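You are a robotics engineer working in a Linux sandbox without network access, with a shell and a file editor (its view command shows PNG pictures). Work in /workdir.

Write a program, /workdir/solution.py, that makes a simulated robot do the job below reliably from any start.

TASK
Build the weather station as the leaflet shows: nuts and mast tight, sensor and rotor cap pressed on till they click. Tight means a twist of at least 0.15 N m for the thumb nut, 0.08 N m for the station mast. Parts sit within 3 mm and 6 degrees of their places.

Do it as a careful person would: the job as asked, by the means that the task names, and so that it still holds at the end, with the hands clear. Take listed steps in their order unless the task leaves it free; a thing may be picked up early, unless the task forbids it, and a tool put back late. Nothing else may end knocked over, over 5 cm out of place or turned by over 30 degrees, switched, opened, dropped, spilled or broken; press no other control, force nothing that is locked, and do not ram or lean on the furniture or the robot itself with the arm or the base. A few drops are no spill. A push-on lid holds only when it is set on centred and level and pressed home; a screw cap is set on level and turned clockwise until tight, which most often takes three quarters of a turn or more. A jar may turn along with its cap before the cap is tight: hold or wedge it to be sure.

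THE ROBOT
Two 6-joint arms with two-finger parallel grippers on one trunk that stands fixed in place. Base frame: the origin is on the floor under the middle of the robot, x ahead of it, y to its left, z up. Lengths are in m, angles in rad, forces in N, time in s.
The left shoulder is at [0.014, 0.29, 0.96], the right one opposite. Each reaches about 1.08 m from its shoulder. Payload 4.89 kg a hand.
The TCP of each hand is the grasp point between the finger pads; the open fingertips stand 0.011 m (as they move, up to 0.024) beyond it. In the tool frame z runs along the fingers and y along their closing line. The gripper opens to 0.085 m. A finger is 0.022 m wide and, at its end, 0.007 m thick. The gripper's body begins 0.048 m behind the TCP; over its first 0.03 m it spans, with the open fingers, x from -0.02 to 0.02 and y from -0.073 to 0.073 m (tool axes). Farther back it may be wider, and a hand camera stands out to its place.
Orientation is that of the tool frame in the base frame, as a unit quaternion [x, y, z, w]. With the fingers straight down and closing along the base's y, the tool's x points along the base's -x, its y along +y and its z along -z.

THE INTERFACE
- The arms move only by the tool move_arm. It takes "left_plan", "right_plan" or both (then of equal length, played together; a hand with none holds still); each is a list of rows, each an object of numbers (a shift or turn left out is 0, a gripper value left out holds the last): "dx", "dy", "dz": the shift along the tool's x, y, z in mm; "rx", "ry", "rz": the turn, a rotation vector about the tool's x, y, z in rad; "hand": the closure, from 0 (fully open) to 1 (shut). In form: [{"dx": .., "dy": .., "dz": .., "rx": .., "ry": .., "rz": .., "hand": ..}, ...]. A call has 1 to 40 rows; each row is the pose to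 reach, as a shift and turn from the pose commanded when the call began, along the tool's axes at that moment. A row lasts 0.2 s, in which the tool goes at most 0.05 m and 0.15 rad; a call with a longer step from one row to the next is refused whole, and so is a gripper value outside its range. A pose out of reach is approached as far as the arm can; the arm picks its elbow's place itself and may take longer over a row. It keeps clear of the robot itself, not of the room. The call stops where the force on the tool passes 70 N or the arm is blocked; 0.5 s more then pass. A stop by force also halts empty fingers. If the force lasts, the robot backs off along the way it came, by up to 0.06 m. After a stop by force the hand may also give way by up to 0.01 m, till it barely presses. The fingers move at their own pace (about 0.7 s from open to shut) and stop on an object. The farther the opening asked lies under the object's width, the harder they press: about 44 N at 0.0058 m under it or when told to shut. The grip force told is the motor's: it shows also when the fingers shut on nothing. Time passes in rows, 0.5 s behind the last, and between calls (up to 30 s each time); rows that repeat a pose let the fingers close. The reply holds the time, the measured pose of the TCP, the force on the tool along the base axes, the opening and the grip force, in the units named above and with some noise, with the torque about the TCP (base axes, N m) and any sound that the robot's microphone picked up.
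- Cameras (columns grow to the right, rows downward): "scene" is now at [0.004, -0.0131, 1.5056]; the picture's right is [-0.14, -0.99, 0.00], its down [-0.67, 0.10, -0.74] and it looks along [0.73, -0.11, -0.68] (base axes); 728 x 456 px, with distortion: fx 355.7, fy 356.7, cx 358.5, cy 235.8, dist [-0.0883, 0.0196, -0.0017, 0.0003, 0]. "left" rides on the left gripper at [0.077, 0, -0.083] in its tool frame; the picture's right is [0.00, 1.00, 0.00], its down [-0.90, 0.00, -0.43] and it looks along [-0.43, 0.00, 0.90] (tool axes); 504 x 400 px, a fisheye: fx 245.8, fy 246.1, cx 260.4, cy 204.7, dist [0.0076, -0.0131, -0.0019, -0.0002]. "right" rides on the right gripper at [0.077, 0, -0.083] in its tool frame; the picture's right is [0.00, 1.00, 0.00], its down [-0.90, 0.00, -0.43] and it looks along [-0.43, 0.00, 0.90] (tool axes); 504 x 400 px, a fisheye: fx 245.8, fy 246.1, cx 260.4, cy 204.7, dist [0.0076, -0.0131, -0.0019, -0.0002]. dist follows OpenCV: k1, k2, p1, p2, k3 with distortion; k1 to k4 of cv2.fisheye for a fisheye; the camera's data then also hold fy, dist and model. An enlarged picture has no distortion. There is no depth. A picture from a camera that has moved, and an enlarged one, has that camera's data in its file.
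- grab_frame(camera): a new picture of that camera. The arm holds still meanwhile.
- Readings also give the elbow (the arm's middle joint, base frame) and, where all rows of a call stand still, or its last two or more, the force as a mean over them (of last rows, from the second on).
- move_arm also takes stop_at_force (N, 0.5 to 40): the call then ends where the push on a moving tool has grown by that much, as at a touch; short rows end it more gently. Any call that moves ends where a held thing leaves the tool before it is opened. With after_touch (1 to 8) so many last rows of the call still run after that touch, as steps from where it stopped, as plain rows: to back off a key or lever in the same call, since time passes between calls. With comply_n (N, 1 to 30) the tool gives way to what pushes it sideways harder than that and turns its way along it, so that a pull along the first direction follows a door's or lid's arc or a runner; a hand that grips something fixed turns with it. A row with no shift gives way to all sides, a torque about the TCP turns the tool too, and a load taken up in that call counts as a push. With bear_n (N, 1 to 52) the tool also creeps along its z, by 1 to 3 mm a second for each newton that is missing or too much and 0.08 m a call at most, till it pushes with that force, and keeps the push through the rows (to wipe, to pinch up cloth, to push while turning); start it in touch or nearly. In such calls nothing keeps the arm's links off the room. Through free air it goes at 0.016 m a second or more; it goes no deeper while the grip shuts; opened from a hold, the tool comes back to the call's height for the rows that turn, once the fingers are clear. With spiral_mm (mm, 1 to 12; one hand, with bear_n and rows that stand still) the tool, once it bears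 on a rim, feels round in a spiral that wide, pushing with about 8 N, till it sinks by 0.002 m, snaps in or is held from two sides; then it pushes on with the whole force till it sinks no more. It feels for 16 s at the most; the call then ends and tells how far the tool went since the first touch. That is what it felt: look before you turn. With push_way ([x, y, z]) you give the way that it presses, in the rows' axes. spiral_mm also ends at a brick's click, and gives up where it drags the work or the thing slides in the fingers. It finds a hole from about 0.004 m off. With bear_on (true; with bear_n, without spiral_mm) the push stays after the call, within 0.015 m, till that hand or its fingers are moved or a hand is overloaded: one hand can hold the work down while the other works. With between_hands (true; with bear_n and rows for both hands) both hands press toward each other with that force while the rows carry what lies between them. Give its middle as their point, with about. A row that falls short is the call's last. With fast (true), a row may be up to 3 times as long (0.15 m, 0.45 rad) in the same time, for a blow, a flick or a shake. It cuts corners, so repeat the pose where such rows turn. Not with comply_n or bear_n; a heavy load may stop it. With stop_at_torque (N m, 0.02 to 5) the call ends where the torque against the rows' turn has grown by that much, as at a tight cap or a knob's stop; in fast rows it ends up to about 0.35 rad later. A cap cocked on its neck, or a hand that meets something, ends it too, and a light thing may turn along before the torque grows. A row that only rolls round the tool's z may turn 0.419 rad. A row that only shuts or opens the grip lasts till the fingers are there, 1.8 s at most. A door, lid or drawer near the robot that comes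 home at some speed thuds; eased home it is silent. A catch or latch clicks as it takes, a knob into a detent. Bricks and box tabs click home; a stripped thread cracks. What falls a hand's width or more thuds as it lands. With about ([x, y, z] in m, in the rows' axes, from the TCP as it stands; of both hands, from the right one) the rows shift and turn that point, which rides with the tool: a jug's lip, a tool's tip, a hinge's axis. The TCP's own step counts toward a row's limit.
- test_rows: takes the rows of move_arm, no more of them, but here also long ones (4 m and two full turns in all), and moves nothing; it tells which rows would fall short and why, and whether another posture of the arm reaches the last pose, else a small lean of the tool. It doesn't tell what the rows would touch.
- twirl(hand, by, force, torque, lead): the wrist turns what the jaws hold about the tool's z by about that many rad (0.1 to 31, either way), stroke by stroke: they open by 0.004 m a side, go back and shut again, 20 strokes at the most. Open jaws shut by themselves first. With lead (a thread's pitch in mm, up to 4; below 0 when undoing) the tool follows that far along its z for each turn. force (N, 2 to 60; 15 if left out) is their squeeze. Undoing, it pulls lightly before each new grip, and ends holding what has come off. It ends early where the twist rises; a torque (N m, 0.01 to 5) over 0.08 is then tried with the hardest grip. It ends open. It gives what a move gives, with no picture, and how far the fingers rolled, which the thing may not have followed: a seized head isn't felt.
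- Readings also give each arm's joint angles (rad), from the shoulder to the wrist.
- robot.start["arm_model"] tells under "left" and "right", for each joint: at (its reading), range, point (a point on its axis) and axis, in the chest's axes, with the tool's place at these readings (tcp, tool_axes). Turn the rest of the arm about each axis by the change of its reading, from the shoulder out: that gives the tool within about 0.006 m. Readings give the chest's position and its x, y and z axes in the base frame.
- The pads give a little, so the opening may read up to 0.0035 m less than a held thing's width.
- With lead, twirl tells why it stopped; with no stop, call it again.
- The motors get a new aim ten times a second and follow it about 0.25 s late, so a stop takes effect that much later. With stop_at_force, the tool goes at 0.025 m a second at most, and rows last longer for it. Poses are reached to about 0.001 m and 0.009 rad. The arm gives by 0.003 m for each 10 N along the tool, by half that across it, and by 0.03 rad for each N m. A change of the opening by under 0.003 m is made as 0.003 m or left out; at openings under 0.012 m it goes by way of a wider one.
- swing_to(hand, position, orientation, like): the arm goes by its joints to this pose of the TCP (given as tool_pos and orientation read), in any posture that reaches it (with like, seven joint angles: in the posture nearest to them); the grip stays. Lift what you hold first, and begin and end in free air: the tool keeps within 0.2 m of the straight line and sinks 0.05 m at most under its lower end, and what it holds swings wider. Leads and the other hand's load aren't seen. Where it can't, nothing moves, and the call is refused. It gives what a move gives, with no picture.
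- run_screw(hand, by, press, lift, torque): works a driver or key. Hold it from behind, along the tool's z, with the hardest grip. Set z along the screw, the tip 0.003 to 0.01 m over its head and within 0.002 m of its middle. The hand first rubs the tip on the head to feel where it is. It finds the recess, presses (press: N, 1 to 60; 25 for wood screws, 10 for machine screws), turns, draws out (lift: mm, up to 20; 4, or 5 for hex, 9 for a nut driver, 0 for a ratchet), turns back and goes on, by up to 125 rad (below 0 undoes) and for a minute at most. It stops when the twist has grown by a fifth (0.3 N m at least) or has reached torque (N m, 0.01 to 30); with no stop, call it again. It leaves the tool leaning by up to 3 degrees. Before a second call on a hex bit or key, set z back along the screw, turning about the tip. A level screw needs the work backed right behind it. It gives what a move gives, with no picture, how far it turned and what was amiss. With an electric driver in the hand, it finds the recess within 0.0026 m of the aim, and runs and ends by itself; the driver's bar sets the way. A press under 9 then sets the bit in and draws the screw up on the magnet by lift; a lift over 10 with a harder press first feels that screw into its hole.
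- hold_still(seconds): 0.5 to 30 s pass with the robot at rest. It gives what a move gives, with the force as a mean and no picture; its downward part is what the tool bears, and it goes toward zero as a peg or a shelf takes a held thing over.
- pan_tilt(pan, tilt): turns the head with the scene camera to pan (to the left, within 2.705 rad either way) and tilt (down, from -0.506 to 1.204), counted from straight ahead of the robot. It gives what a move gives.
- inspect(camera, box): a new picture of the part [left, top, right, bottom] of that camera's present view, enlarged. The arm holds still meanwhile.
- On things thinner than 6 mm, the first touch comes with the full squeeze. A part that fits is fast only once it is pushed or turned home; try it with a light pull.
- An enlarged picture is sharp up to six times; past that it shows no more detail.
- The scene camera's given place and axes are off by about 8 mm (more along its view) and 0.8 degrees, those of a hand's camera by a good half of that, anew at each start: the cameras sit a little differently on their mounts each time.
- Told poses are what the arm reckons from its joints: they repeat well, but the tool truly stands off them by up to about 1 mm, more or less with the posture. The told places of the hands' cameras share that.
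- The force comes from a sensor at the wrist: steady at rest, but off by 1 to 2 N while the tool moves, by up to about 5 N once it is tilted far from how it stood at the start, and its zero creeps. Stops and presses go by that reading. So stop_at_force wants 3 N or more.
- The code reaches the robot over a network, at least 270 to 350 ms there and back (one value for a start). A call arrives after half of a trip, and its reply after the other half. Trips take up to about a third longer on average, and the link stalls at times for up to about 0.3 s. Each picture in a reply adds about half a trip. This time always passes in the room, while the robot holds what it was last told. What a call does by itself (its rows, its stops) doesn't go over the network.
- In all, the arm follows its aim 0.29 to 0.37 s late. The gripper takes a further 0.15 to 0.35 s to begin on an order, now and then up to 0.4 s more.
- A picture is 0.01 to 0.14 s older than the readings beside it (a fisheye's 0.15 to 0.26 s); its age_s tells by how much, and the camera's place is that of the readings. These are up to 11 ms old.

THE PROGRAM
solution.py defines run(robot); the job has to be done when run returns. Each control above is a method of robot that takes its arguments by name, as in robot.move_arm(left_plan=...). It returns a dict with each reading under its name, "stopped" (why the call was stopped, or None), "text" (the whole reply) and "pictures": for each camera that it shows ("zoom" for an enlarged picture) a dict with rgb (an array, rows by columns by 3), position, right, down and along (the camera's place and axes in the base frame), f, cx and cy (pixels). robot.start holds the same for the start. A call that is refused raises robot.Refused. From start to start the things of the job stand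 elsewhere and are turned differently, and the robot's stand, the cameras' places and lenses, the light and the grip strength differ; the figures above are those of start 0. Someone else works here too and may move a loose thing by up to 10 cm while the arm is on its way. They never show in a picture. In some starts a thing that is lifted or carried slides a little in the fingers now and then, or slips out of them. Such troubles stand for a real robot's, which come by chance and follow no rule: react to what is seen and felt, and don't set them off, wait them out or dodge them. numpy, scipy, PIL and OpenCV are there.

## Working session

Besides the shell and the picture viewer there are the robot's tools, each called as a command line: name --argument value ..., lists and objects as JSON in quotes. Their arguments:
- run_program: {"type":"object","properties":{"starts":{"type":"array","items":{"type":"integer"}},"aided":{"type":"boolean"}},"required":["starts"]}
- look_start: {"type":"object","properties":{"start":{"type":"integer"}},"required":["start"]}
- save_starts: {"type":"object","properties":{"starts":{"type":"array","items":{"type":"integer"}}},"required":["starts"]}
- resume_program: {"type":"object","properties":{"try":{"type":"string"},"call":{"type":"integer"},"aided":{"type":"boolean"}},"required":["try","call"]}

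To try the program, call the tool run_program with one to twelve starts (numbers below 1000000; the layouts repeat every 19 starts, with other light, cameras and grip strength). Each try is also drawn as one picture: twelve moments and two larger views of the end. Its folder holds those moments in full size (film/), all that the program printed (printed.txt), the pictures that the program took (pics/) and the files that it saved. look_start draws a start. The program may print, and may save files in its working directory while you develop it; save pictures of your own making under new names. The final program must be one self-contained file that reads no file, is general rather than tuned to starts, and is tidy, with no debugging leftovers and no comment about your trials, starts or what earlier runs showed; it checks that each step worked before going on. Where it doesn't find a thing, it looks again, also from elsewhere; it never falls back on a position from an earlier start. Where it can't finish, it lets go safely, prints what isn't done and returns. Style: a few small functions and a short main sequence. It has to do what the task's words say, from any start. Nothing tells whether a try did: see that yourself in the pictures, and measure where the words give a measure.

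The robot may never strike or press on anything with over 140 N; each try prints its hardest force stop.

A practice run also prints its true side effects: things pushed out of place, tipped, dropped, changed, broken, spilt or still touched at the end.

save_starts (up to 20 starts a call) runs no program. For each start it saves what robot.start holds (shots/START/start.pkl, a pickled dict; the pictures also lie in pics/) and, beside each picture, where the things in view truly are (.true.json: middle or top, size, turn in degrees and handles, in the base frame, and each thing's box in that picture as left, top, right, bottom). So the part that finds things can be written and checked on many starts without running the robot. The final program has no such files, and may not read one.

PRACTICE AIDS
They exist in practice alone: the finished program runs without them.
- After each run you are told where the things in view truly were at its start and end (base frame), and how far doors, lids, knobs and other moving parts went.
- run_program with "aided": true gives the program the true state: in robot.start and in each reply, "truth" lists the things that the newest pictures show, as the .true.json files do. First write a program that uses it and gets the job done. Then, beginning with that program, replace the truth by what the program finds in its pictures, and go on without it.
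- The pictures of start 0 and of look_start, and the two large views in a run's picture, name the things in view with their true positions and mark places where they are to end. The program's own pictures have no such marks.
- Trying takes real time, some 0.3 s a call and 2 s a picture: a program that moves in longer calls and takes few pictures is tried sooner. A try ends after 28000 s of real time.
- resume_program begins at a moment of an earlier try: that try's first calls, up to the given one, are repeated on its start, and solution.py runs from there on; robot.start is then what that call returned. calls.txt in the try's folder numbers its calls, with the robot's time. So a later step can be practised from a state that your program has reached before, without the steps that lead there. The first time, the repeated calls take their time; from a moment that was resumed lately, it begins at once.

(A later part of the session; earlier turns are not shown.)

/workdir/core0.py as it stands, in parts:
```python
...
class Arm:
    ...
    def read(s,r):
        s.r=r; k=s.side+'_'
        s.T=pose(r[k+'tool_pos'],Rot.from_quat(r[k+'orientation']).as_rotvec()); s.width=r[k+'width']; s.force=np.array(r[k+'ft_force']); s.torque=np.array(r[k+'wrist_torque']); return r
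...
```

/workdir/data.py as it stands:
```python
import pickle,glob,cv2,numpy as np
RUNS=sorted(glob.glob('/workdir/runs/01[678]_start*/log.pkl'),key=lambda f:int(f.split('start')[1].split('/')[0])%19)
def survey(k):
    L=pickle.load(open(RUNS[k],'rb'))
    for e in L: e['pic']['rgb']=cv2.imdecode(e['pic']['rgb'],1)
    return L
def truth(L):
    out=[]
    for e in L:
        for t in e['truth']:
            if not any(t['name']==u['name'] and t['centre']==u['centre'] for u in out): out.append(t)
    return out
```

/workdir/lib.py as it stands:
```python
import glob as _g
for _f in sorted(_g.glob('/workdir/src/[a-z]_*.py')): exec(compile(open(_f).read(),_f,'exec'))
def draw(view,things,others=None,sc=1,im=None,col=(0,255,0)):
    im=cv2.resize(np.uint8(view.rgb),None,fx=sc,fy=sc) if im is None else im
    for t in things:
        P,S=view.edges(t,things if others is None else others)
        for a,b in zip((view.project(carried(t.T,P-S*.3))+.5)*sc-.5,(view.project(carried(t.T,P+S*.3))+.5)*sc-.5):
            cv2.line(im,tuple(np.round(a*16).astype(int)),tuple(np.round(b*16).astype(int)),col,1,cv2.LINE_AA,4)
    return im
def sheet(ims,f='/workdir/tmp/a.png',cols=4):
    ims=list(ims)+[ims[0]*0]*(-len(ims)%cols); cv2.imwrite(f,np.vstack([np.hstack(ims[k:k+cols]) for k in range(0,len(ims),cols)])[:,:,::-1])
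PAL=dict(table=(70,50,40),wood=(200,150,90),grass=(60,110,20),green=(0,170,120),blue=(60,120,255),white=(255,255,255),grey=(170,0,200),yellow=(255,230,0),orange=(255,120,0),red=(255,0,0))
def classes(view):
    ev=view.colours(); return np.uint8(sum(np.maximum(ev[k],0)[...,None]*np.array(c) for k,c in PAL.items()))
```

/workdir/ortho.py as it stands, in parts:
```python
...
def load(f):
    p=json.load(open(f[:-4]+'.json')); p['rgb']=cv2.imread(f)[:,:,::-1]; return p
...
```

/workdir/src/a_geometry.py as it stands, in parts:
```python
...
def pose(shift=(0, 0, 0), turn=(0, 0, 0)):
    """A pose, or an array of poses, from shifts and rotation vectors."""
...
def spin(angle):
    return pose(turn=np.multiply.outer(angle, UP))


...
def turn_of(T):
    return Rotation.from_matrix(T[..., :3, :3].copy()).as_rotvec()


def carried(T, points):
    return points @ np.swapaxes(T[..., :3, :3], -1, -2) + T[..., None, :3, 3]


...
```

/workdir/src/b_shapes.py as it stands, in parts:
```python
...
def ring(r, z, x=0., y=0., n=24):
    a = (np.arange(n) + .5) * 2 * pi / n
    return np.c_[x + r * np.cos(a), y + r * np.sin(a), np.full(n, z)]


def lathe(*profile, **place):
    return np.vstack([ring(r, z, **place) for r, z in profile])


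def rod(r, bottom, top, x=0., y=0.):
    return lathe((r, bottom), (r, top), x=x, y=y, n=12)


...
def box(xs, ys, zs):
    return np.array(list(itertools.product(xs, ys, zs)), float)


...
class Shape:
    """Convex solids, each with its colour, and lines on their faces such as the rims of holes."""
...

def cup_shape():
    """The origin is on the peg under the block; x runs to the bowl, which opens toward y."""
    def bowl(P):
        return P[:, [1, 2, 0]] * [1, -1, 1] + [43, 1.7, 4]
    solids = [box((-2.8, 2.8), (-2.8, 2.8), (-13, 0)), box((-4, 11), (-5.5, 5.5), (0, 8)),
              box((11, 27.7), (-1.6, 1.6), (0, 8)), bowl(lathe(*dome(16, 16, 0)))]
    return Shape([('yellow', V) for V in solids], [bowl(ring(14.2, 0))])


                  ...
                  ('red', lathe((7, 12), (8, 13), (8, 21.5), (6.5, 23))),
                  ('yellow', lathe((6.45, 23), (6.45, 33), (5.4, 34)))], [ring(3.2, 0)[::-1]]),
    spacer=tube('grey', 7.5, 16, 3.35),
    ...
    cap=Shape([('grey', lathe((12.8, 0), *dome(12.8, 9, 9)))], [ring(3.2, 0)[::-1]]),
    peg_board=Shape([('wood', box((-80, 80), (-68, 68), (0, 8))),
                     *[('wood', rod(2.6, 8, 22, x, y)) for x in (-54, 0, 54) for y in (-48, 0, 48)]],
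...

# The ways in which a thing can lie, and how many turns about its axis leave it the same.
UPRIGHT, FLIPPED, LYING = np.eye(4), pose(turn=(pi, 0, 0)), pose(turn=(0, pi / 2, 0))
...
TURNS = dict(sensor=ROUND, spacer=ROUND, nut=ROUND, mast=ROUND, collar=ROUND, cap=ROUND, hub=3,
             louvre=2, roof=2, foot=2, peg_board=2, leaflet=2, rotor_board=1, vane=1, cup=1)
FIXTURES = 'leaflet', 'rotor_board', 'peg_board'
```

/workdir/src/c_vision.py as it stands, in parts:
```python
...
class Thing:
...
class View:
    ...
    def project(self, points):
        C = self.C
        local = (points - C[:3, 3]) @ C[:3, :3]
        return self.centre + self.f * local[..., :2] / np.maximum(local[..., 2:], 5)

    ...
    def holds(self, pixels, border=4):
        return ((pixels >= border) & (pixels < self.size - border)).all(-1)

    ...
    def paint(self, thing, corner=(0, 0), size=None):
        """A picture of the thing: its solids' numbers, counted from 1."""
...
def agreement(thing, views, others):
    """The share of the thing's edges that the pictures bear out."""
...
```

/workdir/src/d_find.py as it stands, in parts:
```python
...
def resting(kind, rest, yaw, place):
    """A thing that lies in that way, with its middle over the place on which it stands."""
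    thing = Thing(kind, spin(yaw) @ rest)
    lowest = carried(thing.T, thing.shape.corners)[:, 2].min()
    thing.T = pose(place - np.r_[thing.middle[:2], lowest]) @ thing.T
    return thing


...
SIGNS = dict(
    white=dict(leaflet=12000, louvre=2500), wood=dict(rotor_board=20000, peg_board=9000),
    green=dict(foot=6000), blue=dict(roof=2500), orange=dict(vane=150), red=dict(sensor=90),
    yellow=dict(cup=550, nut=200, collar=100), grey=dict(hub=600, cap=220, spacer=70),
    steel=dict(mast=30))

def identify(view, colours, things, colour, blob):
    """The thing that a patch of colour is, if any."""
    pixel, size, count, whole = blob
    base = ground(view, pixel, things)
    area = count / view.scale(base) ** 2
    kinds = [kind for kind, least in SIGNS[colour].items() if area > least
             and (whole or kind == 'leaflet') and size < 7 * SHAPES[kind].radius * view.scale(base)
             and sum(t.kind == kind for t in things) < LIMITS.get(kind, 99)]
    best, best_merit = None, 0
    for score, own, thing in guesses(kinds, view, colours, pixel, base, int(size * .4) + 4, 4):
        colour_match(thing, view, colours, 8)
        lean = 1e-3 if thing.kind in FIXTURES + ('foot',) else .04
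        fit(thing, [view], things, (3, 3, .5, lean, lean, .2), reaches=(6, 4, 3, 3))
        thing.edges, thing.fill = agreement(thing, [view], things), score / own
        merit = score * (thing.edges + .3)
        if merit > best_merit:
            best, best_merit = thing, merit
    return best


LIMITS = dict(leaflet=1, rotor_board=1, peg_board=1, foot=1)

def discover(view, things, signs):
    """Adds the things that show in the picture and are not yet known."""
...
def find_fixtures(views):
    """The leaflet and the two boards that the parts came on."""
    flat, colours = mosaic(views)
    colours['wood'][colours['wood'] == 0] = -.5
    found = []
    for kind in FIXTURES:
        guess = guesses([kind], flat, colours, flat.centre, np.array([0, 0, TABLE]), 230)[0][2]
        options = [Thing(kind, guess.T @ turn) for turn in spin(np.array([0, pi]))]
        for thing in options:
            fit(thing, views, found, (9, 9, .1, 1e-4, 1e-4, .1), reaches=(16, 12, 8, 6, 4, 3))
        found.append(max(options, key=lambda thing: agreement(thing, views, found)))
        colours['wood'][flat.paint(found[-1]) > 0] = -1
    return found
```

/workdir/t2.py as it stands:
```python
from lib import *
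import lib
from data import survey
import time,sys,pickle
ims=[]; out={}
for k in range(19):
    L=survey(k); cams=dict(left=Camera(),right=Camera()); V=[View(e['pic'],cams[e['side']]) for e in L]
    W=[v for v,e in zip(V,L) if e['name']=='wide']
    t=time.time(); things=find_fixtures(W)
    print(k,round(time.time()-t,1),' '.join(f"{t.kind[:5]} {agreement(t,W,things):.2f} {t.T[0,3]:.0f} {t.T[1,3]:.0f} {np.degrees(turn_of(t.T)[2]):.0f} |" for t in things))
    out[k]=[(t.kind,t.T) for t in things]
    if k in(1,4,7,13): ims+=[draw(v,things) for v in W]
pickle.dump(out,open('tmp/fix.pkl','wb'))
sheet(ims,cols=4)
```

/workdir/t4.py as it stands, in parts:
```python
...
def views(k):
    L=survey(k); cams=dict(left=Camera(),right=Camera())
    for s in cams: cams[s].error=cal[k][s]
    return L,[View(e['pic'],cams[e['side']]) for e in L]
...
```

View /workdir/tmp/a.png

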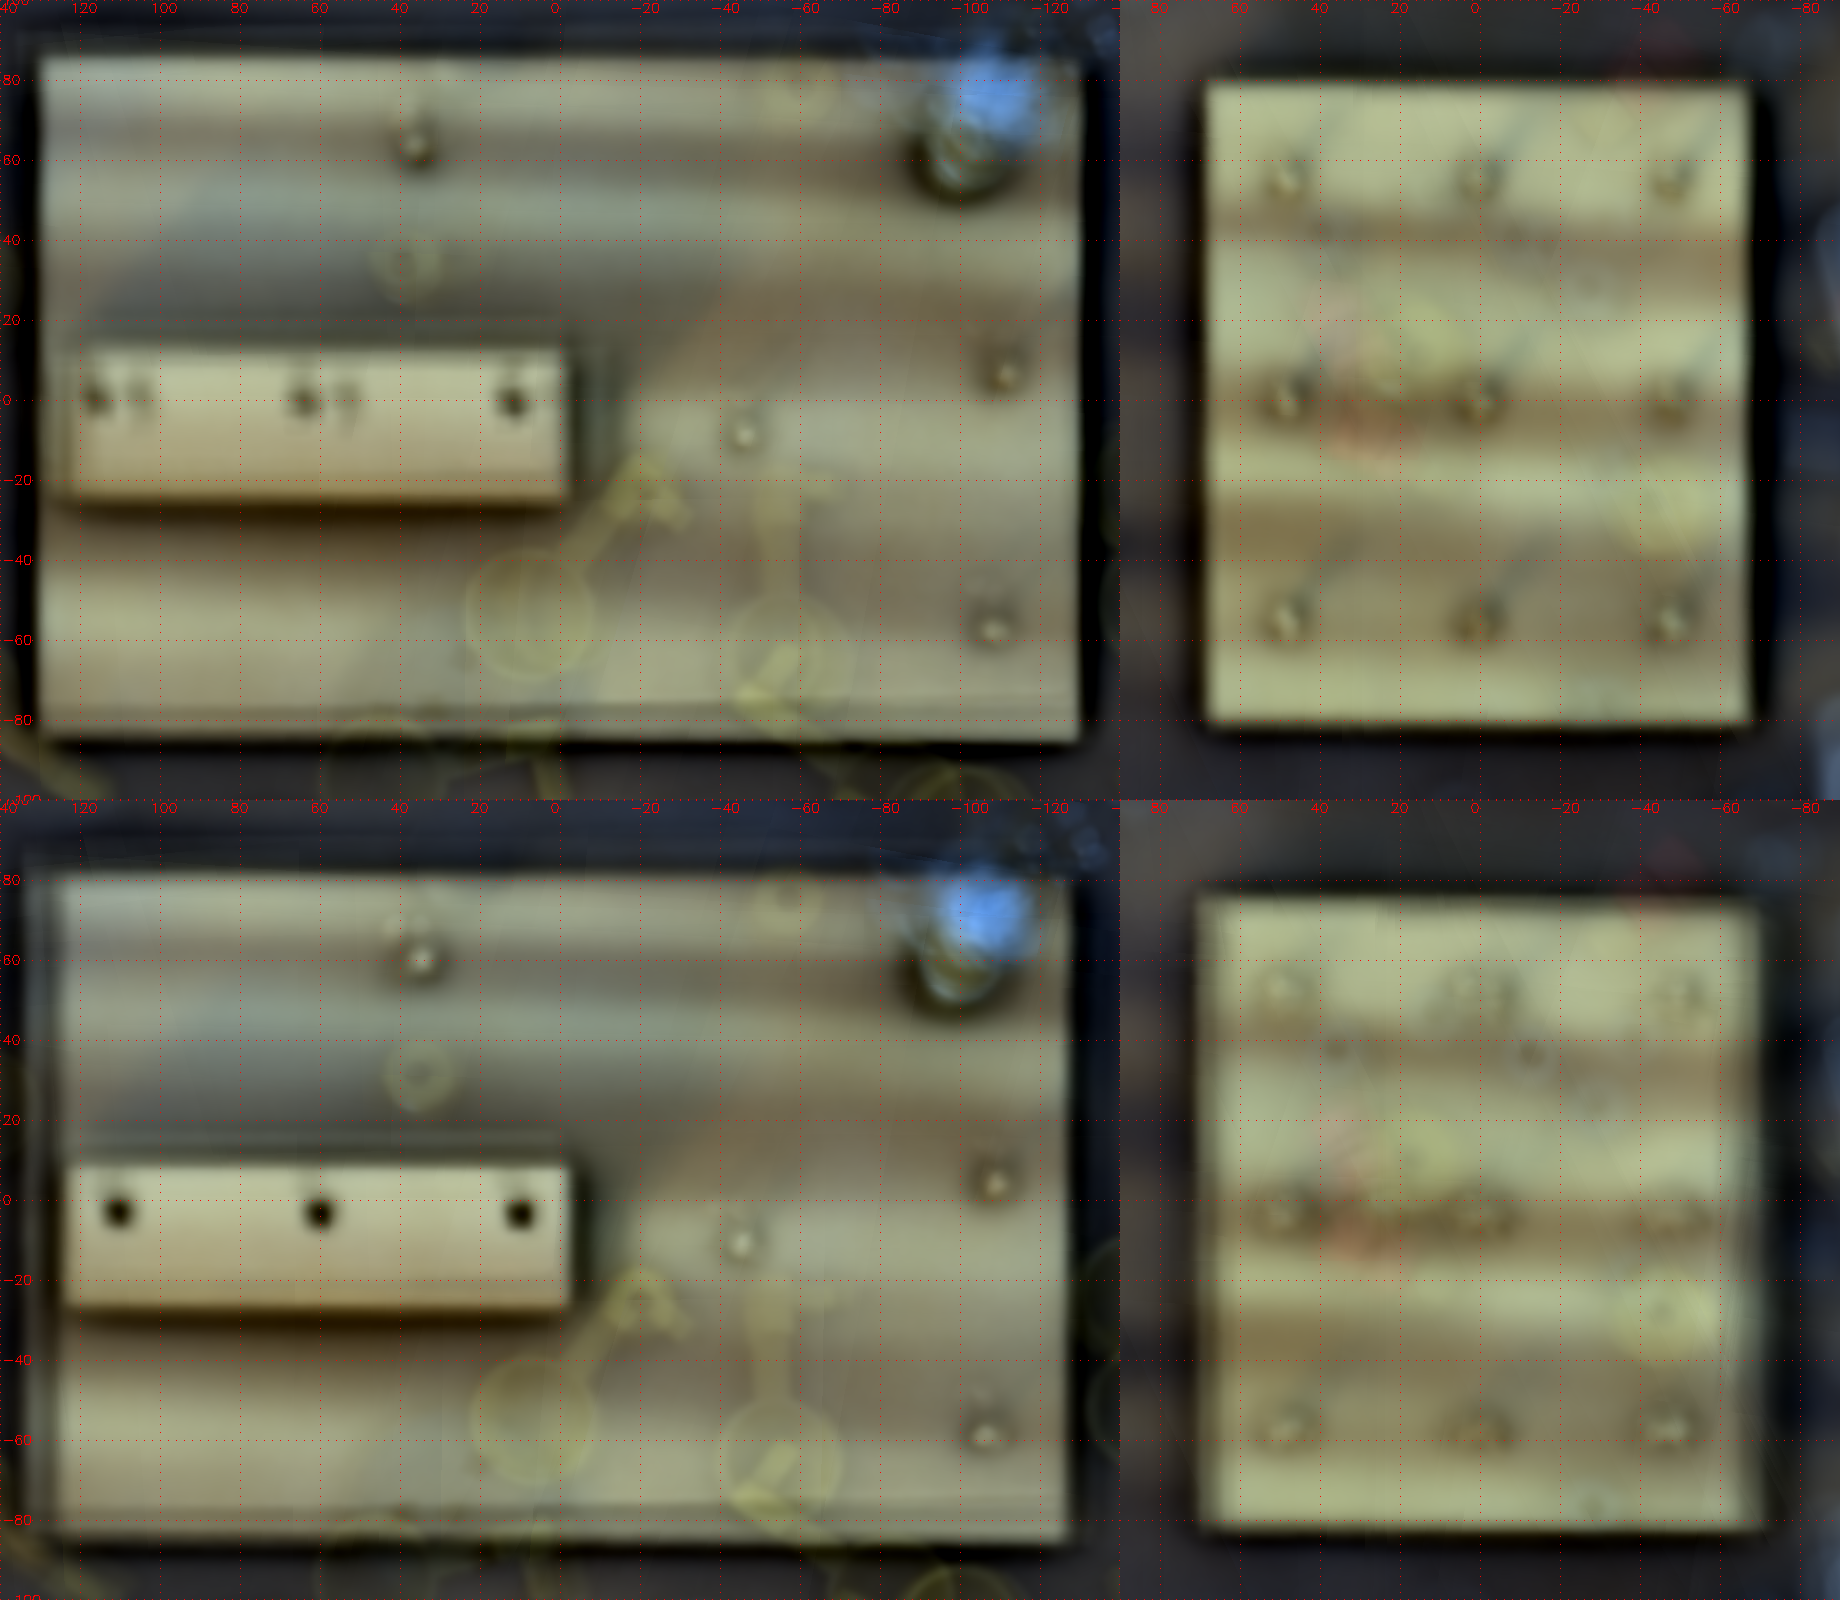

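```bash
cd /workdir && cat > t5.py <<'EOF'
from t4 import *
import lib,sys
MK=dict(rotor_board=(dict(X=85,Y=130,h=8,x0=-27,x1=9,y0=-3,y1=123,H=22,ph=22,pr=2.6,hx=-3,hw=4.3),lambda d:Shape([('wood',box((-d['X'],d['X']),(-d['Y'],d['Y']),(0,d['h']))),('wood',box((d['x0'],d['x1']),(d['y0'],d['y1']),(d['h'],d['H']))),*[('wood',rod(d['pr'],d['h'],d['ph'],x,y)) for x,y in((60,35),(3,-108),(-11,-45),(-59,-106))]],[ring(d['hw'],d['H'],d['hx'],y,n=4) for y in(10,60,110)],step=3)),
 peg_board=(dict(X=80,Y=68,h=8,px=54,py=48,ph=15,pr=2.6),lambda d:Shape([('wood',box((-d['X'],d['X']),(-d['Y'],d['Y']),(0,d['h']))),*[('wood',rod(d['pr'],d['h'],d['ph'],x*d['px'],y*d['py'])) for x in(-1,0,1) for y in(-1,0,1)]],step=3)),
 leaflet=(dict(W=210,lean=100,back=200,z0=0),lambda d:Shape([('white',np.array([(x,y,z) for y in(-d['W'],d['W']) for x,z in((-100,d['z0']),(d['back']-100,0),(d['lean']-100,300))]))],step=8)))
data=[]
for k in(0,1,2,3,5,6,8,10,14,15,16,17):
    L,V=views(k); data.append(([v for v,e in zip(V,L) if e['name']!='cal'],{kind:(T if T[0,0]>0 else T@spin(pi)) for kind,T in fix[k]}))
for kind,(d,mk) in MK.items():
    def score(d,refit=False):
        SHAPES[kind]=mk(d); s=[]
        for W,P in data:
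            t=Thing(kind,P[kind]); W=[v for v in W if v.holds(v.project(carried(t.T,t.shape.corners))).any()]
            if refit or kind=='leaflet': fit(t,W,[],(9,9,.1,1e-4,1e-4,.1),reaches=(8,4,3) if refit else (4,)); 
            if refit: P[kind]=t.T
            s.append(agreement(t,W,[]))
        return np.mean(s)
    for step in((2,1,.5) if kind!='leaflet' else (8,4,2,1)):
        best=score(d,True)
        for key in d:
            for sg in(1,-1):
                while True:
                    e=dict(d); e[key]+=sg*step*(.3 if key in('pr','hw','z0') else 1); s=score(e)
                    if s>best: best,d=s,e
                    else: break
        print(kind,round(best,3),d,flush=True)
EOF
time python t5.py
```

```text
rotor_board 0.418 {'X': 85, 'Y': 130, 'h': 8, 'x0': -27, 'x1': 9, 'y0': -3, 'y1': 125, 'H': 22, 'ph': 24, 'pr': 2.0, 'hx': -3, 'hw': 0.09999999999999942}
rotor_board 0.488 {'X': 85, 'Y': 130, 'h': 8, 'x0': -27, 'x1': 8, 'y0': -2, 'y1': 124, 'H': 23, 'ph': 21, 'pr': 2.0, 'hx': -1, 'hw': 0.09999999999999942}
rotor_board 0.544 {'X': 85, 'Y': 130, 'h': 8, 'x0': -26.5, 'x1': 8, 'y0': -2, 'y1': 124.5, 'H': 23.5, 'ph': 20.0, 'pr': 1.85, 'hx': -1, 'hw': -0.05000000000000057}
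peg_board 0.422 {'X': 80, 'Y': 68, 'h': 10, 'px': 54, 'py': 48, 'ph': 5, 'pr': 0.19999999999999996}
peg_board 0.473 {'X': 81, 'Y': 68, 'h': 9, 'px': 54, 'py': 50, 'ph': 6, 'pr': -0.10000000000000003}
peg_board 0.507 {'X': 81, 'Y': 68, 'h': 8.5, 'px': 54.5, 'py': 50.5, 'ph': 7.0, 'pr': 0.04999999999999996}
leaflet 0.536 {'W': 210, 'lean': 156, 'back': 168, 'z0': 0}
leaflet 0.576 {'W': 210, 'lean': 152, 'back': 172, 'z0': 0}
leaflet 0.622 {'W': 210, 'lean': 154, 'back': 170, 'z0': 0}
leaflet 0.635 {'W': 210, 'lean': 154, 'back': 170, 'z0': 0}
real	0m33.731s
user	0m32.875s
sys	0m1.047s
```

```bash
cd /workdir && python - <<'EOF'
s=open('src/b_shapes.py').read()
a=s.index("    peg_board=Shape("); b=s.index("# The ways in which")
s=s[:a]+'''    peg_board=board(160, 136, 16, itertools.product((-54, 0, 54), (-48, 0, 48))),
    rotor_board=board(170, 260, 22, [(60, 35), (3, -108), (-11, -45), (-59, -106)],
                      [box((-26.5, 8), (-2, 124.5), (8, 23.5))],
                      [ring(4.3, 23.5, -3, y, n=4) for y in (10, 60, 110)]),
    leaflet=Shape([('white', np.array([(x, y, z) for y in (-210, 210)
                                       for x, z in ((-85, 0), (85, 0), (69, 300))]))], step=8),
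)

'''+s[b:]
s=s.replace('''def cup_shape''','''def board(length, width, peg_top, pegs, blocks=(), lines=()):
    solids = [box((-length / 2, length / 2), (-width / 2, width / 2), (0, 8)), *blocks,
              *[rod(2.4, 8, peg_top, x, y) for x, y in pegs]]
    return Shape([('wood', V) for V in solids], lines, 3)


def cup_shape''').replace("leaflet=2,","leaflet=1,")
open('src/b_shapes.py','w').write(s)
EOF
python t2.py
```

```text
0 1.0 leafl 0.58 1155 -120 169 | rotor 0.52 799 -429 0 | peg_b 0.53 790 198 -180 |
1 0.7 leafl 0.58 1150 -208 -179 | rotor 0.59 736 -427 11 | peg_b 0.60 807 177 177 |
2 0.8 leafl 0.61 1172 -126 0 | rotor 0.63 795 -410 1 | peg_b 0.62 798 198 180 |
3 0.8 leafl 0.70 1160 -53 -3 | rotor 0.61 791 -417 -3 | peg_b 0.70 793 205 180 |
4 0.8 leafl 0.73 1207 -80 -6 | rotor 0.51 856 -423 1 | peg_b 0.66 816 213 1 |
5 0.7 leafl 0.56 1167 -202 -8 | rotor 0.52 797 -480 179 | peg_b 0.58 822 132 2 |
6 0.8 leafl 0.76 1138 -149 -8 | rotor 0.62 828 -409 2 | peg_b 0.58 791 200 180 |
7 0.8 leafl 0.31 1151 -330 -180 | rotor 0.57 768 -505 5 | peg_b 0.61 787 98 -0 |
8 0.8 leafl 0.78 1182 -226 5 | rotor 0.53 824 -492 -1 | peg_b 0.58 792 145 0 |
9 0.9 leafl 0.37 1128 -180 8 | rotor 0.65 868 -449 1 | peg_b 0.48 771 198 -178 |
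10 0.8 leafl 0.49 1153 -218 3 | rotor 0.53 815 -396 0 | peg_b 0.58 790 198 -180 |
11 0.7 leafl 0.75 1159 -173 0 | rotor 0.44 845 -482 -0 | peg_b 0.47 845 174 0 |
12 0.7 leafl 0.47 1127 -240 12 | rotor 0.45 834 -437 -177 | peg_b 0.35 782 207 179 |
13 0.8 leafl 0.54 1159 -130 1 | rotor 0.54 748 -477 17 | peg_b 0.57 783 146 0 |
14 0.9 leafl 0.70 1167 -229 7 | rotor 0.46 847 -443 10 | peg_b 0.55 795 197 -176 |
15 0.9 leafl 0.47 1157 -58 1 | rotor 0.57 791 -431 0 | peg_b 0.68 795 202 -180 |
16 0.8 leafl 0.78 1185 -277 5 | rotor 0.61 782 -553 4 | peg_b 0.48 842 88 2 |
17 0.8 leafl 0.49 1145 -261 2 | rotor 0.49 800 -480 0 | peg_b 0.61 786 148 -180 |
18 0.9 leafl 0.38 1143 -200 -4 | rotor 0.51 804 -483 0 | peg_b 0.54 818 157 -179 |
```

```bash
cd /workdir && python - <<'EOF'
s=open('src/d_find.py').read()
s=s.replace('''        for thing in options:
            fit(thing, views, found''','''        if kind == 'leaflet':
            options = [thing for thing in options if thing.T[0, 0] >= 0]
        for thing in options:
            fit(thing, views, found''')
s=s.replace('''    white=dict(leaflet=12000, louvre=2500), wood=dict(rotor_board=20000, peg_board=9000),
    green=dict(foot=6000), blue=dict(roof=2500), orange=dict(vane=150), red=dict(sensor=90),
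    yellow=dict(cup=550, nut=200, collar=100), grey=dict(hub=600, cap=220, spacer=70),
    steel=dict(mast=30))''','''    green=dict(foot=6000), blue=dict(roof=2500), white=dict(louvre=2500), orange=dict(vane=150),
    red=dict(sensor=90), yellow=dict(cup=550, nut=200, collar=100),
    grey=dict(hub=600, cap=220, spacer=70), steel=dict(mast=30))''')
s=s.replace("and (whole or kind == 'leaflet') and","and whole and").replace("thing.kind in FIXTURES + ('foot',)","thing.kind == 'foot'").replace("LIMITS = dict(leaflet=1, rotor_board=1, peg_board=1, foot=1)","LIMITS = dict(foot=1)")
open('src/d_find.py','w').write(s)
s=open('src/b_shapes.py').read()
s=s.replace("('yellow', lathe((6.45","('wood', lathe((6.45")
open('src/b_shapes.py','w').write(s)
EOF
cat > t6.py <<'EOF'
from t4 import *
import lib,time,sys,collections
lib.ACCEPT=lambda t,v: t.fill>.1 and t.edges>.3 or t.kind=='mast' and t.edges>.4
N=dict(foot=1,sensor=1,spacer=6,louvre=2,roof=1,nut=2,mast=1,vane=1,collar=1,hub=1,cup=3,cap=1)
out={}
for k in map(int,sys.argv[1:] or range(19)):
    L,V=views(k); W=[v for v,e in zip(V,L) if e['name']=='wide']; Tl=[v for v,e in zip(V,L) if e['name']=='tile']
    t0=time.time(); things=find_fixtures(W+Tl); t1=time.time()
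    for v in W: discover(v,things,['green','blue','white'])
    for v in Tl: discover(v,things,SIGNS)
    c=collections.Counter(t.kind for t in things)
    print(k,f'{t1-t0:.1f} {time.time()-t1:.1f}s',[int(np.degrees(turn_of(t.T)[2])) for t in things[:2]],{n:c[n]-N[n] for n in N if c[n]!=N[n]},' '.join(f"{t.kind}({t.T[0,3]:.0f},{t.T[1,3]:.0f} up{t.T[2,2]:.1f} f{t.fill:.2f} e{t.edges:.2f})" for t in things[3:] if t.fill<.35 and t.kind!='mast' or t.edges<.55 or (t.T[2,2]<.9 and t.kind not in('cup','sensor'))))
    out[k]=[(t.kind,t.T) for t in things]
    if sys.argv[1:]: sheet([draw(v,things) for v in Tl+W[:2]])
if not sys.argv[1:]: pickle.dump(out,open('tmp/things.pkl','wb'))
EOF
python t6.py
```

```text
0 2.2 2.8s [-10, 0] {'spacer': 2, 'mast': -1, 'cap': 1} louvre(715,-96 up-1.0 f0.71 e0.97) spacer(874,-535 up-0.0 f0.19 e0.43) spacer(966,-844 up0.0 f0.56 e0.44) hub(785,-629 up-1.0 f0.84 e0.75) cap(693,-870 up-0.0 f0.26 e0.50) sensor(946,195 up-0.0 f0.55 e0.48) spacer(960,329 up1.0 f0.16 e0.71) spacer(525,180 up-0.0 f0.35 e0.46)
1 1.6 3.5s [1, 11] {'spacer': 1, 'mast': -1} louvre(714,39 up1.0 f0.70 e0.54) louvre(685,348 up-1.0 f0.80 e0.91) hub(823,-229 up-1.0 f0.92 e0.78) cap(802,-607 up-0.0 f0.71 e0.56) spacer(962,-848 up0.0 f0.53 e0.44) spacer(1007,-805 up0.0 f0.21 e0.37) spacer(967,206 up0.0 f0.11 e0.46) spacer(827,153 up0.0 f0.16 e0.48)
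2 1.8 3.1s [0, 1] {'spacer': 2, 'mast': -1, 'cap': 1} louvre(736,6 up-1.0 f0.75 e0.80) hub(1038,-242 up-1.0 f0.67 e0.81) cap(638,-329 up0.0 f0.69 e0.45) spacer(948,-850 up-0.0 f0.65 e0.40) spacer(954,-864 up0.0 f0.11 e0.54) cap(690,-874 up-0.0 f0.23 e0.54) spacer(902,284 up1.0 f0.29 e0.50) spacer(751,301 up1.0 f0.34 e0.69) spacer(775,97 up1.0 f0.25 e0.65) spacer(874,132 up0.0 f0.57 e0.66)
3 1.9 3.8s [-2, -2] {'spacer': 4, 'mast': -1, 'cap': 1} louvre(702,-137 up-1.0 f0.57 e0.90) louvre(695,45 up-1.0 f0.74 e0.78) hub(653,-293 up-1.0 f0.86 e0.75) spacer(520,-127 up0.0 f0.37 e0.30) spacer(848,-533 up-0.0 f0.31 e0.30) spacer(956,-848 up0.0 f0.13 e0.50) spacer(1012,-804 up0.0 f0.55 e0.31) spacer(970,-849 up-0.0 f0.16 e0.50) cap(693,-861 up0.0 f0.37 e0.53) spacer(518,183 up0.0 f0.48 e0.38)
4 2.0 3.1s [-7, 0] {'spacer': 2, 'mast': -1, 'cap': 1} louvre(746,-18 up-1.0 f0.71 e0.91) louvre(864,52 up-1.0 f0.73 e0.68) hub(777,-618 up-1.0 f0.80 e0.75) cap(709,-422 up0.1 f0.76 e0.65) spacer(982,-850 up-0.0 f0.61 e0.43) spacer(1026,-801 up-0.0 f0.40 e0.30) cap(706,-861 up0.0 f0.27 e0.49) spacer(963,346 up1.0 f0.32 e0.64) spacer(521,196 up0.0 f0.37 e0.35) spacer(757,156 up1.0 f0.15 e0.66)
5 1.8 3.2s [-7, 0] {'spacer': 2, 'mast': -1} louvre(710,-16 up-1.0 f0.71 e0.88) louvre(798,-24 up-1.0 f0.70 e0.90) spacer(860,-601 up0.0 f0.47 e0.33) spacer(965,-862 up0.0 f0.62 e0.46) hub(719,-684 up-1.0 f0.94 e0.86)
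6 1.9 3.3s [-8, 1] {'spacer': 3, 'mast': -1} louvre(703,15 up-1.0 f0.80 e0.84) louvre(787,32 up-1.0 f0.77 e0.84) vane(674,-387 up1.0 f0.54 e0.50) cup(784,-634 up0.0 f0.88 e0.54) spacer(966,-843 up0.0 f0.55 e0.39) spacer(685,-861 up-0.0 f0.37 e0.47) spacer(677,-862 up-0.0 f0.13 e0.51) spacer(522,181 up-0.0 f0.45 e0.37)
7 1.9 5.7s [0, 2] {'spacer': 4, 'louvre': 1, 'mast': 4, 'cap': 2} foot(907,-269 up1.0 f0.52 e0.54) louvre(1081,-361 up-1.0 f0.26 e0.49) louvre(684,-207 up-1.0 f0.48 e0.97) louvre(858,246 up-1.0 f0.64 e0.89) mast(1070,-323 up0.0 f0.05 e0.50) mast(1230,-103 up0.0 f0.06 e0.61) cap(685,-216 up-0.0 f0.40 e0.42) cap(940,-475 up1.0 f0.75 e0.42) spacer(964,-489 up-0.0 f0.33 e0.32) spacer(1079,-467 up0.0 f0.22 e0.59) mast(1017,-519 up-0.0 f0.60 e0.61) mast(1022,-510 up0.0 f0.33 e0.47) mast(1016,-502 up0.0 f0.05 e0.61) hub(856,-761 up-1.0 f0.96 e0.74) spacer(851,-589 up1.0 f0.33 e0.36) spacer(870,-590 up-0.0 f0.19 e0.66) cap(1007,400 up0.0 f0.87 e0.34)
8 2.0 3.5s [3, -1] {'spacer': 1, 'mast': -1} louvre(687,-233 up-1.0 f0.71 e0.94) louvre(676,-23 up-1.0 f0.76 e0.90) vane(983,-240 up0.0 f0.37 e0.64) spacer(947,-867 up-0.0 f0.61 e0.45) spacer(772,107 up1.0 f0.21 e0.74)
9 1.7 3.7s [8, 0] {'spacer': 6, 'mast': -1, 'cap': 1} louvre(697,34 up-1.0 f0.68 e0.86) louvre(803,18 up-1.0 f0.71 e0.81) vane(920,-332 up1.0 f0.42 e0.43) spacer(1057,-380 up-0.0 f0.23 e0.43) spacer(1057,-322 up-0.0 f0.28 e0.49) cup(632,-181 up-0.0 f0.96 e0.51) hub(732,-224 up-1.0 f0.84 e0.86) cup(665,-461 up-0.0 f0.87 e0.46) cap(630,-409 up0.0 f0.67 e0.73) spacer(941,-578 up0.0 f0.18 e0.47) spacer(1056,-343 up-0.0 f0.32 e0.45) spacer(947,-852 up-0.0 f0.63 e0.40) spacer(992,-803 up-0.0 f0.68 e0.34) cap(690,-865 up0.0 f0.26 e0.50) spacer(894,185 up1.0 f0.35 e0.75) spacer(741,174 up1.0 f0.22 e0.72) nut(935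,-13 up1.0 f0.32 e0.60) spacer(817,185 up1.0 f0.34 e0.70)
10 1.8 3.3s [3, 0] {'spacer': 2, 'mast': -1, 'cap': 1} louvre(730,27 up-1.0 f0.78 e0.86) louvre(851,30 up-1.0 f0.74 e0.74) vane(986,-262 up1.0 f0.51 e0.52) hub(735,-371 up-1.0 f0.82 e0.70) cap(828,-582 up-0.0 f0.58 e0.61) spacer(966,-847 up0.0 f0.65 e0.42) spacer(821,-595 up-0.0 f0.16 e0.37) cap(693,-858 up0.0 f0.22 e0.48) spacer(714,173 up1.0 f0.19 e0.65)
11 1.9 3.7s [0, 0] {'spacer': 3} louvre(720,5 up-1.0 f0.80 e0.81) louvre(852,29 up-1.0 f0.80 e0.75) spacer(522,-108 up-0.0 f0.39 e0.33) hub(904,-499 up-1.0 f0.85 e0.66) cup(841,-635 up-0.0 f0.89 e0.54) spacer(965,-863 up0.0 f0.56 e0.40) spacer(718,-881 up-0.0 f0.40 e0.49) spacer(880,128 up1.0 f0.26 e0.73) spacer(959,133 up1.0 f0.32 e0.68) mast(884,89 up-0.0 f0.22 e0.33)
12 1.7 3.4s [11, 3] {'spacer': 4, 'mast': -1} louvre(685,41 up-1.0 f0.72 e0.78) louvre(780,5 up-1.0 f0.77 e0.84) hub(902,-312 up-1.0 f0.84 e0.73) vane(658,-259 up1.0 f0.63 e0.42) spacer(944,-848 up-0.0 f0.58 e0.43) spacer(997,-802 up1.0 f0.30 e0.35) spacer(684,-865 up-0.0 f0.28 e0.47) spacer(690,-866 up0.0 f0.20 e0.45) spacer(936,267 up1.0 f0.35 e0.66) spacer(994,223 up0.0 f0.29 e0.52) cup(688,-78 up0.0 f0.99 e0.54) spacer(844,133 up1.0 f0.32 e0.73)
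13 1.4 3.1s [0, 16] {'spacer': 5, 'louvre': 1, 'mast': -1} louvre(961,-198 up-1.0 f0.63 e0.36) louvre(758,-230 up-1.0 f0.76 e0.86) louvre(775,-8 up-1.0 f0.70 e0.87) vane(787,-614 up1.0 f0.39 e0.44) cup(636,-551 up0.0 f0.89 e0.53) spacer(842,-582 up-0.0 f0.38 e0.39) cap(942,-364 up0.0 f0.47 e0.58) spacer(825,-573 up-0.0 f0.20 e0.34) spacer(962,-870 up0.0 f0.70 e0.41) spacer(952,-883 up-0.0 f0.11 e0.47) spacer(737,180 up1.0 f0.13 e0.68) spacer(773,-2 up1.0 f0.61 e0.47)
14 1.6 2.8s [7, 9] {'spacer': 1, 'mast': -1, 'cap': 1} louvre(674,37 up-1.0 f0.78 e0.85) louvre(977,-73 up-1.0 f0.70 e0.64) vane(968,-215 up1.0 f0.46 e0.48) hub(689,-187 up-1.0 f0.96 e0.93) spacer(947,-851 up-0.0 f0.62 e0.43) cap(689,-875 up-0.0 f0.31 e0.53) spacer(828,178 up-0.0 f0.10 e0.38) spacer(810,68 up1.0 f0.30 e0.70) spacer(874,72 up1.0 f0.27 e0.75) spacer(930,64 up1.0 f0.16 e0.74)
15 1.7 3.2s [3, 0] {'mast': -1} louvre(648,-134 up-1.0 f0.74 e0.97) louvre(656,60 up-1.0 f0.71 e0.88) cap(931,-323 up0.0 f0.53 e0.59) hub(666,-464 up-1.0 f0.91 e0.83) spacer(968,-845 up0.0 f0.51 e0.46) spacer(707,-861 up0.0 f0.27 e0.49)
16 1.5 2.5s [6, 2] {'spacer': -2, 'mast': -1, 'cap': 2} louvre(735,-78 up-1.0 f0.79 e0.90) louvre(866,-88 up-1.0 f0.78 e0.84) cap(862,-520 up0.0 f0.51 e0.37) cap(1023,415 up1.0 f0.90 e0.43) spacer(841,211 up1.0 f0.30 e0.71) cap(1018,433 up-0.0 f0.28 e0.56) spacer(948,211 up1.0 f0.17 e0.69) sensor(697,21 up0.0 f0.41 e0.55) spacer(834,-4 up-0.0 f0.18 e0.80) spacer(937,22 up0.0 f0.71 e0.64)
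17 1.7 2.5s [2, 0] {'spacer': 1, 'mast': -1} roof(893,-32 up-1.0 f0.75 e0.79) louvre(690,-153 up-1.0 f0.74 e0.92) louvre(693,3 up-1.0 f0.78 e0.88) hub(919,-352 up-1.0 f0.82 e0.75) spacer(948,-862 up-0.0 f0.62 e0.35) spacer(983,261 up1.0 f0.28 e0.60) spacer(822,188 up1.0 f0.23 e0.71) spacer(841,60 up-0.0 f0.78 e0.68)
18 1.4 2.3s [-2, 0] {'spacer': 1, 'mast': -1} louvre(723,-216 up-1.0 f0.79 e0.88) louvre(644,258 up-1.0 f0.77 e0.98) vane(890,-539 up1.0 f0.47 e0.38) hub(946,-387 up-1.0 f0.83 e0.76) spacer(862,-603 up-0.0 f0.28 e0.40) spacer(944,-865 up-0.0 f0.69 e0.43) spacer(745,162 up1.0 f0.14 e0.69)
```

```bash
cd /workdir && cat > t7.py <<'EOF'
from t4 import *
import collections
TH=pickle.load(open('tmp/things.pkl','rb')); S=collections.defaultdict(list); rng=np.random.default_rng(0); GOOD={}
for k in range(19):
    L,V=views(k); TR=truth(L); things=[]
    for kind,T in TH[k]:
        t=Thing(kind,T); m=t.middle
        if kind in FIXTURES: things.append(t); continue
        near=[u for u in TR if kind in u['name'] and norm(np.array(u['centre'][:2])*1e3-m[:2])<9]
        if near or kind in('nut','sensor','collar','cap','hub','cup','vane') and 590<m[0]<1100 and -790<m[1]<370 and not any(u.kind==kind for u in things if kind in('cap',)):
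            if kind in('louvre','hub','cap','roof'): t=resting(kind,UPRIGHT,np.arctan2(T[1,0],T[0,0]) if kind!='cap' else 0,np.r_[m[:2],carried(T,t.shape.corners)[:,2].min()])
            things.append(t)
    B=things[1].T; things.append(Thing('mast',B@pose((58,-98,8))))
    for t in things[3:]:
        W=[v for v,e in zip(V,L) if e['name']!='wide' and v.holds(v.project(t.middle),20)]
        if W: fit(t,W,things,(3,3,3,.03,.03,.05))
    GOOD[k]=[(t.kind,t.T) for t in things]
    for v,e in zip(V,L):
        log=np.log((v.rgb+4)/(v.camera.table+4)); F=np.dstack([log[...,0]-log[...,1],log[...,2]-log[...,1],log[...,1]])
        lab=np.zeros(F.shape[:2],np.int32); names=['table']
        for t in things:
            P=v.paint(t)
            for j,c in enumerate(t.shape.colours): lab[P==j+1]=len(names); names.append(c+':'+t.kind)
        ker=np.ones((5,5),np.uint8); l=np.float32(lab); pure=cv2.erode(l,ker)==cv2.dilate(l,ker)
        uv=np.dstack(np.indices((504,504))[::-1]); C=v.C; R=np.dstack([(uv-v.centre)/v.f,np.ones((504,504))])@C[:3,:3].T; X=v.eye+R*((740-v.eye[2])/R[...,2:])
        inside=(X[...,0]>650)&(X[...,0]<1100)&(X[...,1]>-740)&(X[...,1]<360); near=cv2.dilate(np.uint8(lab>0),np.ones((41,41),np.uint8))>0
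        for name,mask in [(n,(lab==j)&pure) for j,n in enumerate(names) if j]+[('table:far',(lab==0)&inside),('table:near',(lab==0)&inside&near&(cv2.dilate(np.uint8(lab>0),np.ones((9,9),np.uint8))==0)),('grass:',(X[...,0]<560)&(X[...,0]>535))]:
            f=F[mask]
            if len(f): S[name].append(f[rng.integers(len(f),size=min(150,len(f)//4+1))])
S={n:np.vstack(v) for n,v in S.items()}; pickle.dump(S,open('tmp/pix.pkl','wb')); pickle.dump(GOOD,open('tmp/good.pkl','wb'))
im=np.full((1500,2000,3),255,np.uint8); names=sorted(S)
for j,n in enumerate(names):
    v=S[n]; print(n,len(v),np.round(np.quantile(v,[.05,.5,.95],axis=0).T,2).tolist()); ox,oy=(j%5)*400,(j//5)*300
    cv2.putText(im,n,(ox+5,oy+15),0,.6,(0,0,0)); cv2.rectangle(im,(ox,oy),(ox+400,oy+300),(150,150,150))
    for w,col in((S['table:near'],(170,190,210)),(v,(200,0,0))):
        for a,b,l in w[rng.integers(len(w),size=1500)]:
            cv2.circle(im,(int(ox+100+a*120),int(oy+90-b*120)),1,col,-1); cv2.circle(im,(int(ox+320+(b-a)*70),int(oy+150-l*90)),1,col,-1)
cv2.imwrite('tmp/a.png',im)
EOF
time python t7.py
```

```text
blue:roof 17655 [[-0.55, -0.5, -0.35], [0.29, 0.42, 0.47], [-0.22, 0.35, 0.59]]
grass: 24439 [[-0.4, -0.29, -0.17], [-0.69, -0.56, -0.41], [-0.54, -0.22, 0.17]]
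green:foot 31786 [[-0.53, -0.46, -0.29], [-0.01, 0.07, 0.14], [-0.49, -0.05, 0.21]]
grey:cap 7389 [[-0.27, -0.22, -0.1], [0.11, 0.25, 0.3], [-0.95, -0.44, -0.17]]
grey:hub 9671 [[-0.3, -0.23, -0.14], [0.19, 0.26, 0.33], [-1.17, -0.36, -0.21]]
grey:spacer 28546 [[-0.28, -0.23, -0.13], [0.11, 0.24, 0.3], [-1.48, -0.14, 0.15]]
orange:vane 11672 [[0.29, 0.38, 0.53], [-0.87, -0.4, -0.17], [-0.69, 0.04, 0.4]]
red:sensor 7968 [[0.35, 0.64, 0.82], [-0.21, 0.06, 0.15], [-0.91, -0.31, 0.09]]
steel:foot 25410 [[-0.3, -0.23, -0.03], [-0.58, 0.21, 0.29], [0.21, 0.59, 0.9]]
steel:mast 9169 [[-0.26, -0.03, 0.04], [-0.2, -0.09, 0.27], [-0.26, 0.09, 0.65]]
steel:roof 569 [[-0.43, -0.25, -0.18], [0.15, 0.25, 0.38], [0.12, 0.69, 1.04]]
steel:vane 2083 [[-0.26, -0.22, -0.06], [0.05, 0.24, 0.28], [-0.11, 0.64, 0.98]]
table:far 57900 [[-0.08, -0.01, 0.04], [-0.07, 0.02, 0.11], [-0.4, -0.1, 0.13]]
table:near 57900 [[-0.08, -0.01, 0.04], [-0.06, 0.03, 0.12], [-0.47, -0.15, 0.09]]
white:foot 20512 [[-0.28, -0.22, -0.2], [0.17, 0.21, 0.26], [0.65, 0.84, 0.98]]
white:leaflet 19766 [[-0.36, -0.16, -0.03], [-0.12, 0.08, 0.19], [-0.33, 0.65, 1.01]]
white:louvre 44732 [[-0.28, -0.21, -0.11], [0.09, 0.18, 0.24], [-0.57, 0.78, 0.98]]
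wood:peg_board 25717 [[-0.05, -0.01, 0.05], [-0.19, -0.13, -0.07], [-0.04, 0.37, 0.59]]
wood:rotor_board 41045 [[-0.04, 0.0, 0.07], [-0.2, -0.1, -0.03], [-0.2, 0.29, 0.52]]
wood:sensor 2704 [[-0.08, -0.01, 0.17], [-0.55, -0.3, -0.19], [-0.58, 0.18, 0.53]]
yellow:collar 4818 [[-0.1, -0.0, 0.28], [-1.21, -0.69, -0.49], [-0.94, 0.23, 0.67]]
yellow:cup 40010 [[-0.05, -0.0, 0.07], [-1.38, -0.83, -0.48], [-0.21, 0.22, 0.74]]
yellow:nut 16490 [[-0.09, -0.01, 0.23], [-1.08, -0.7, -0.51], [-0.74, 0.32, 0.74]]
real	0m22.696s
user	0m22.533s
sys	0m0.352s
```

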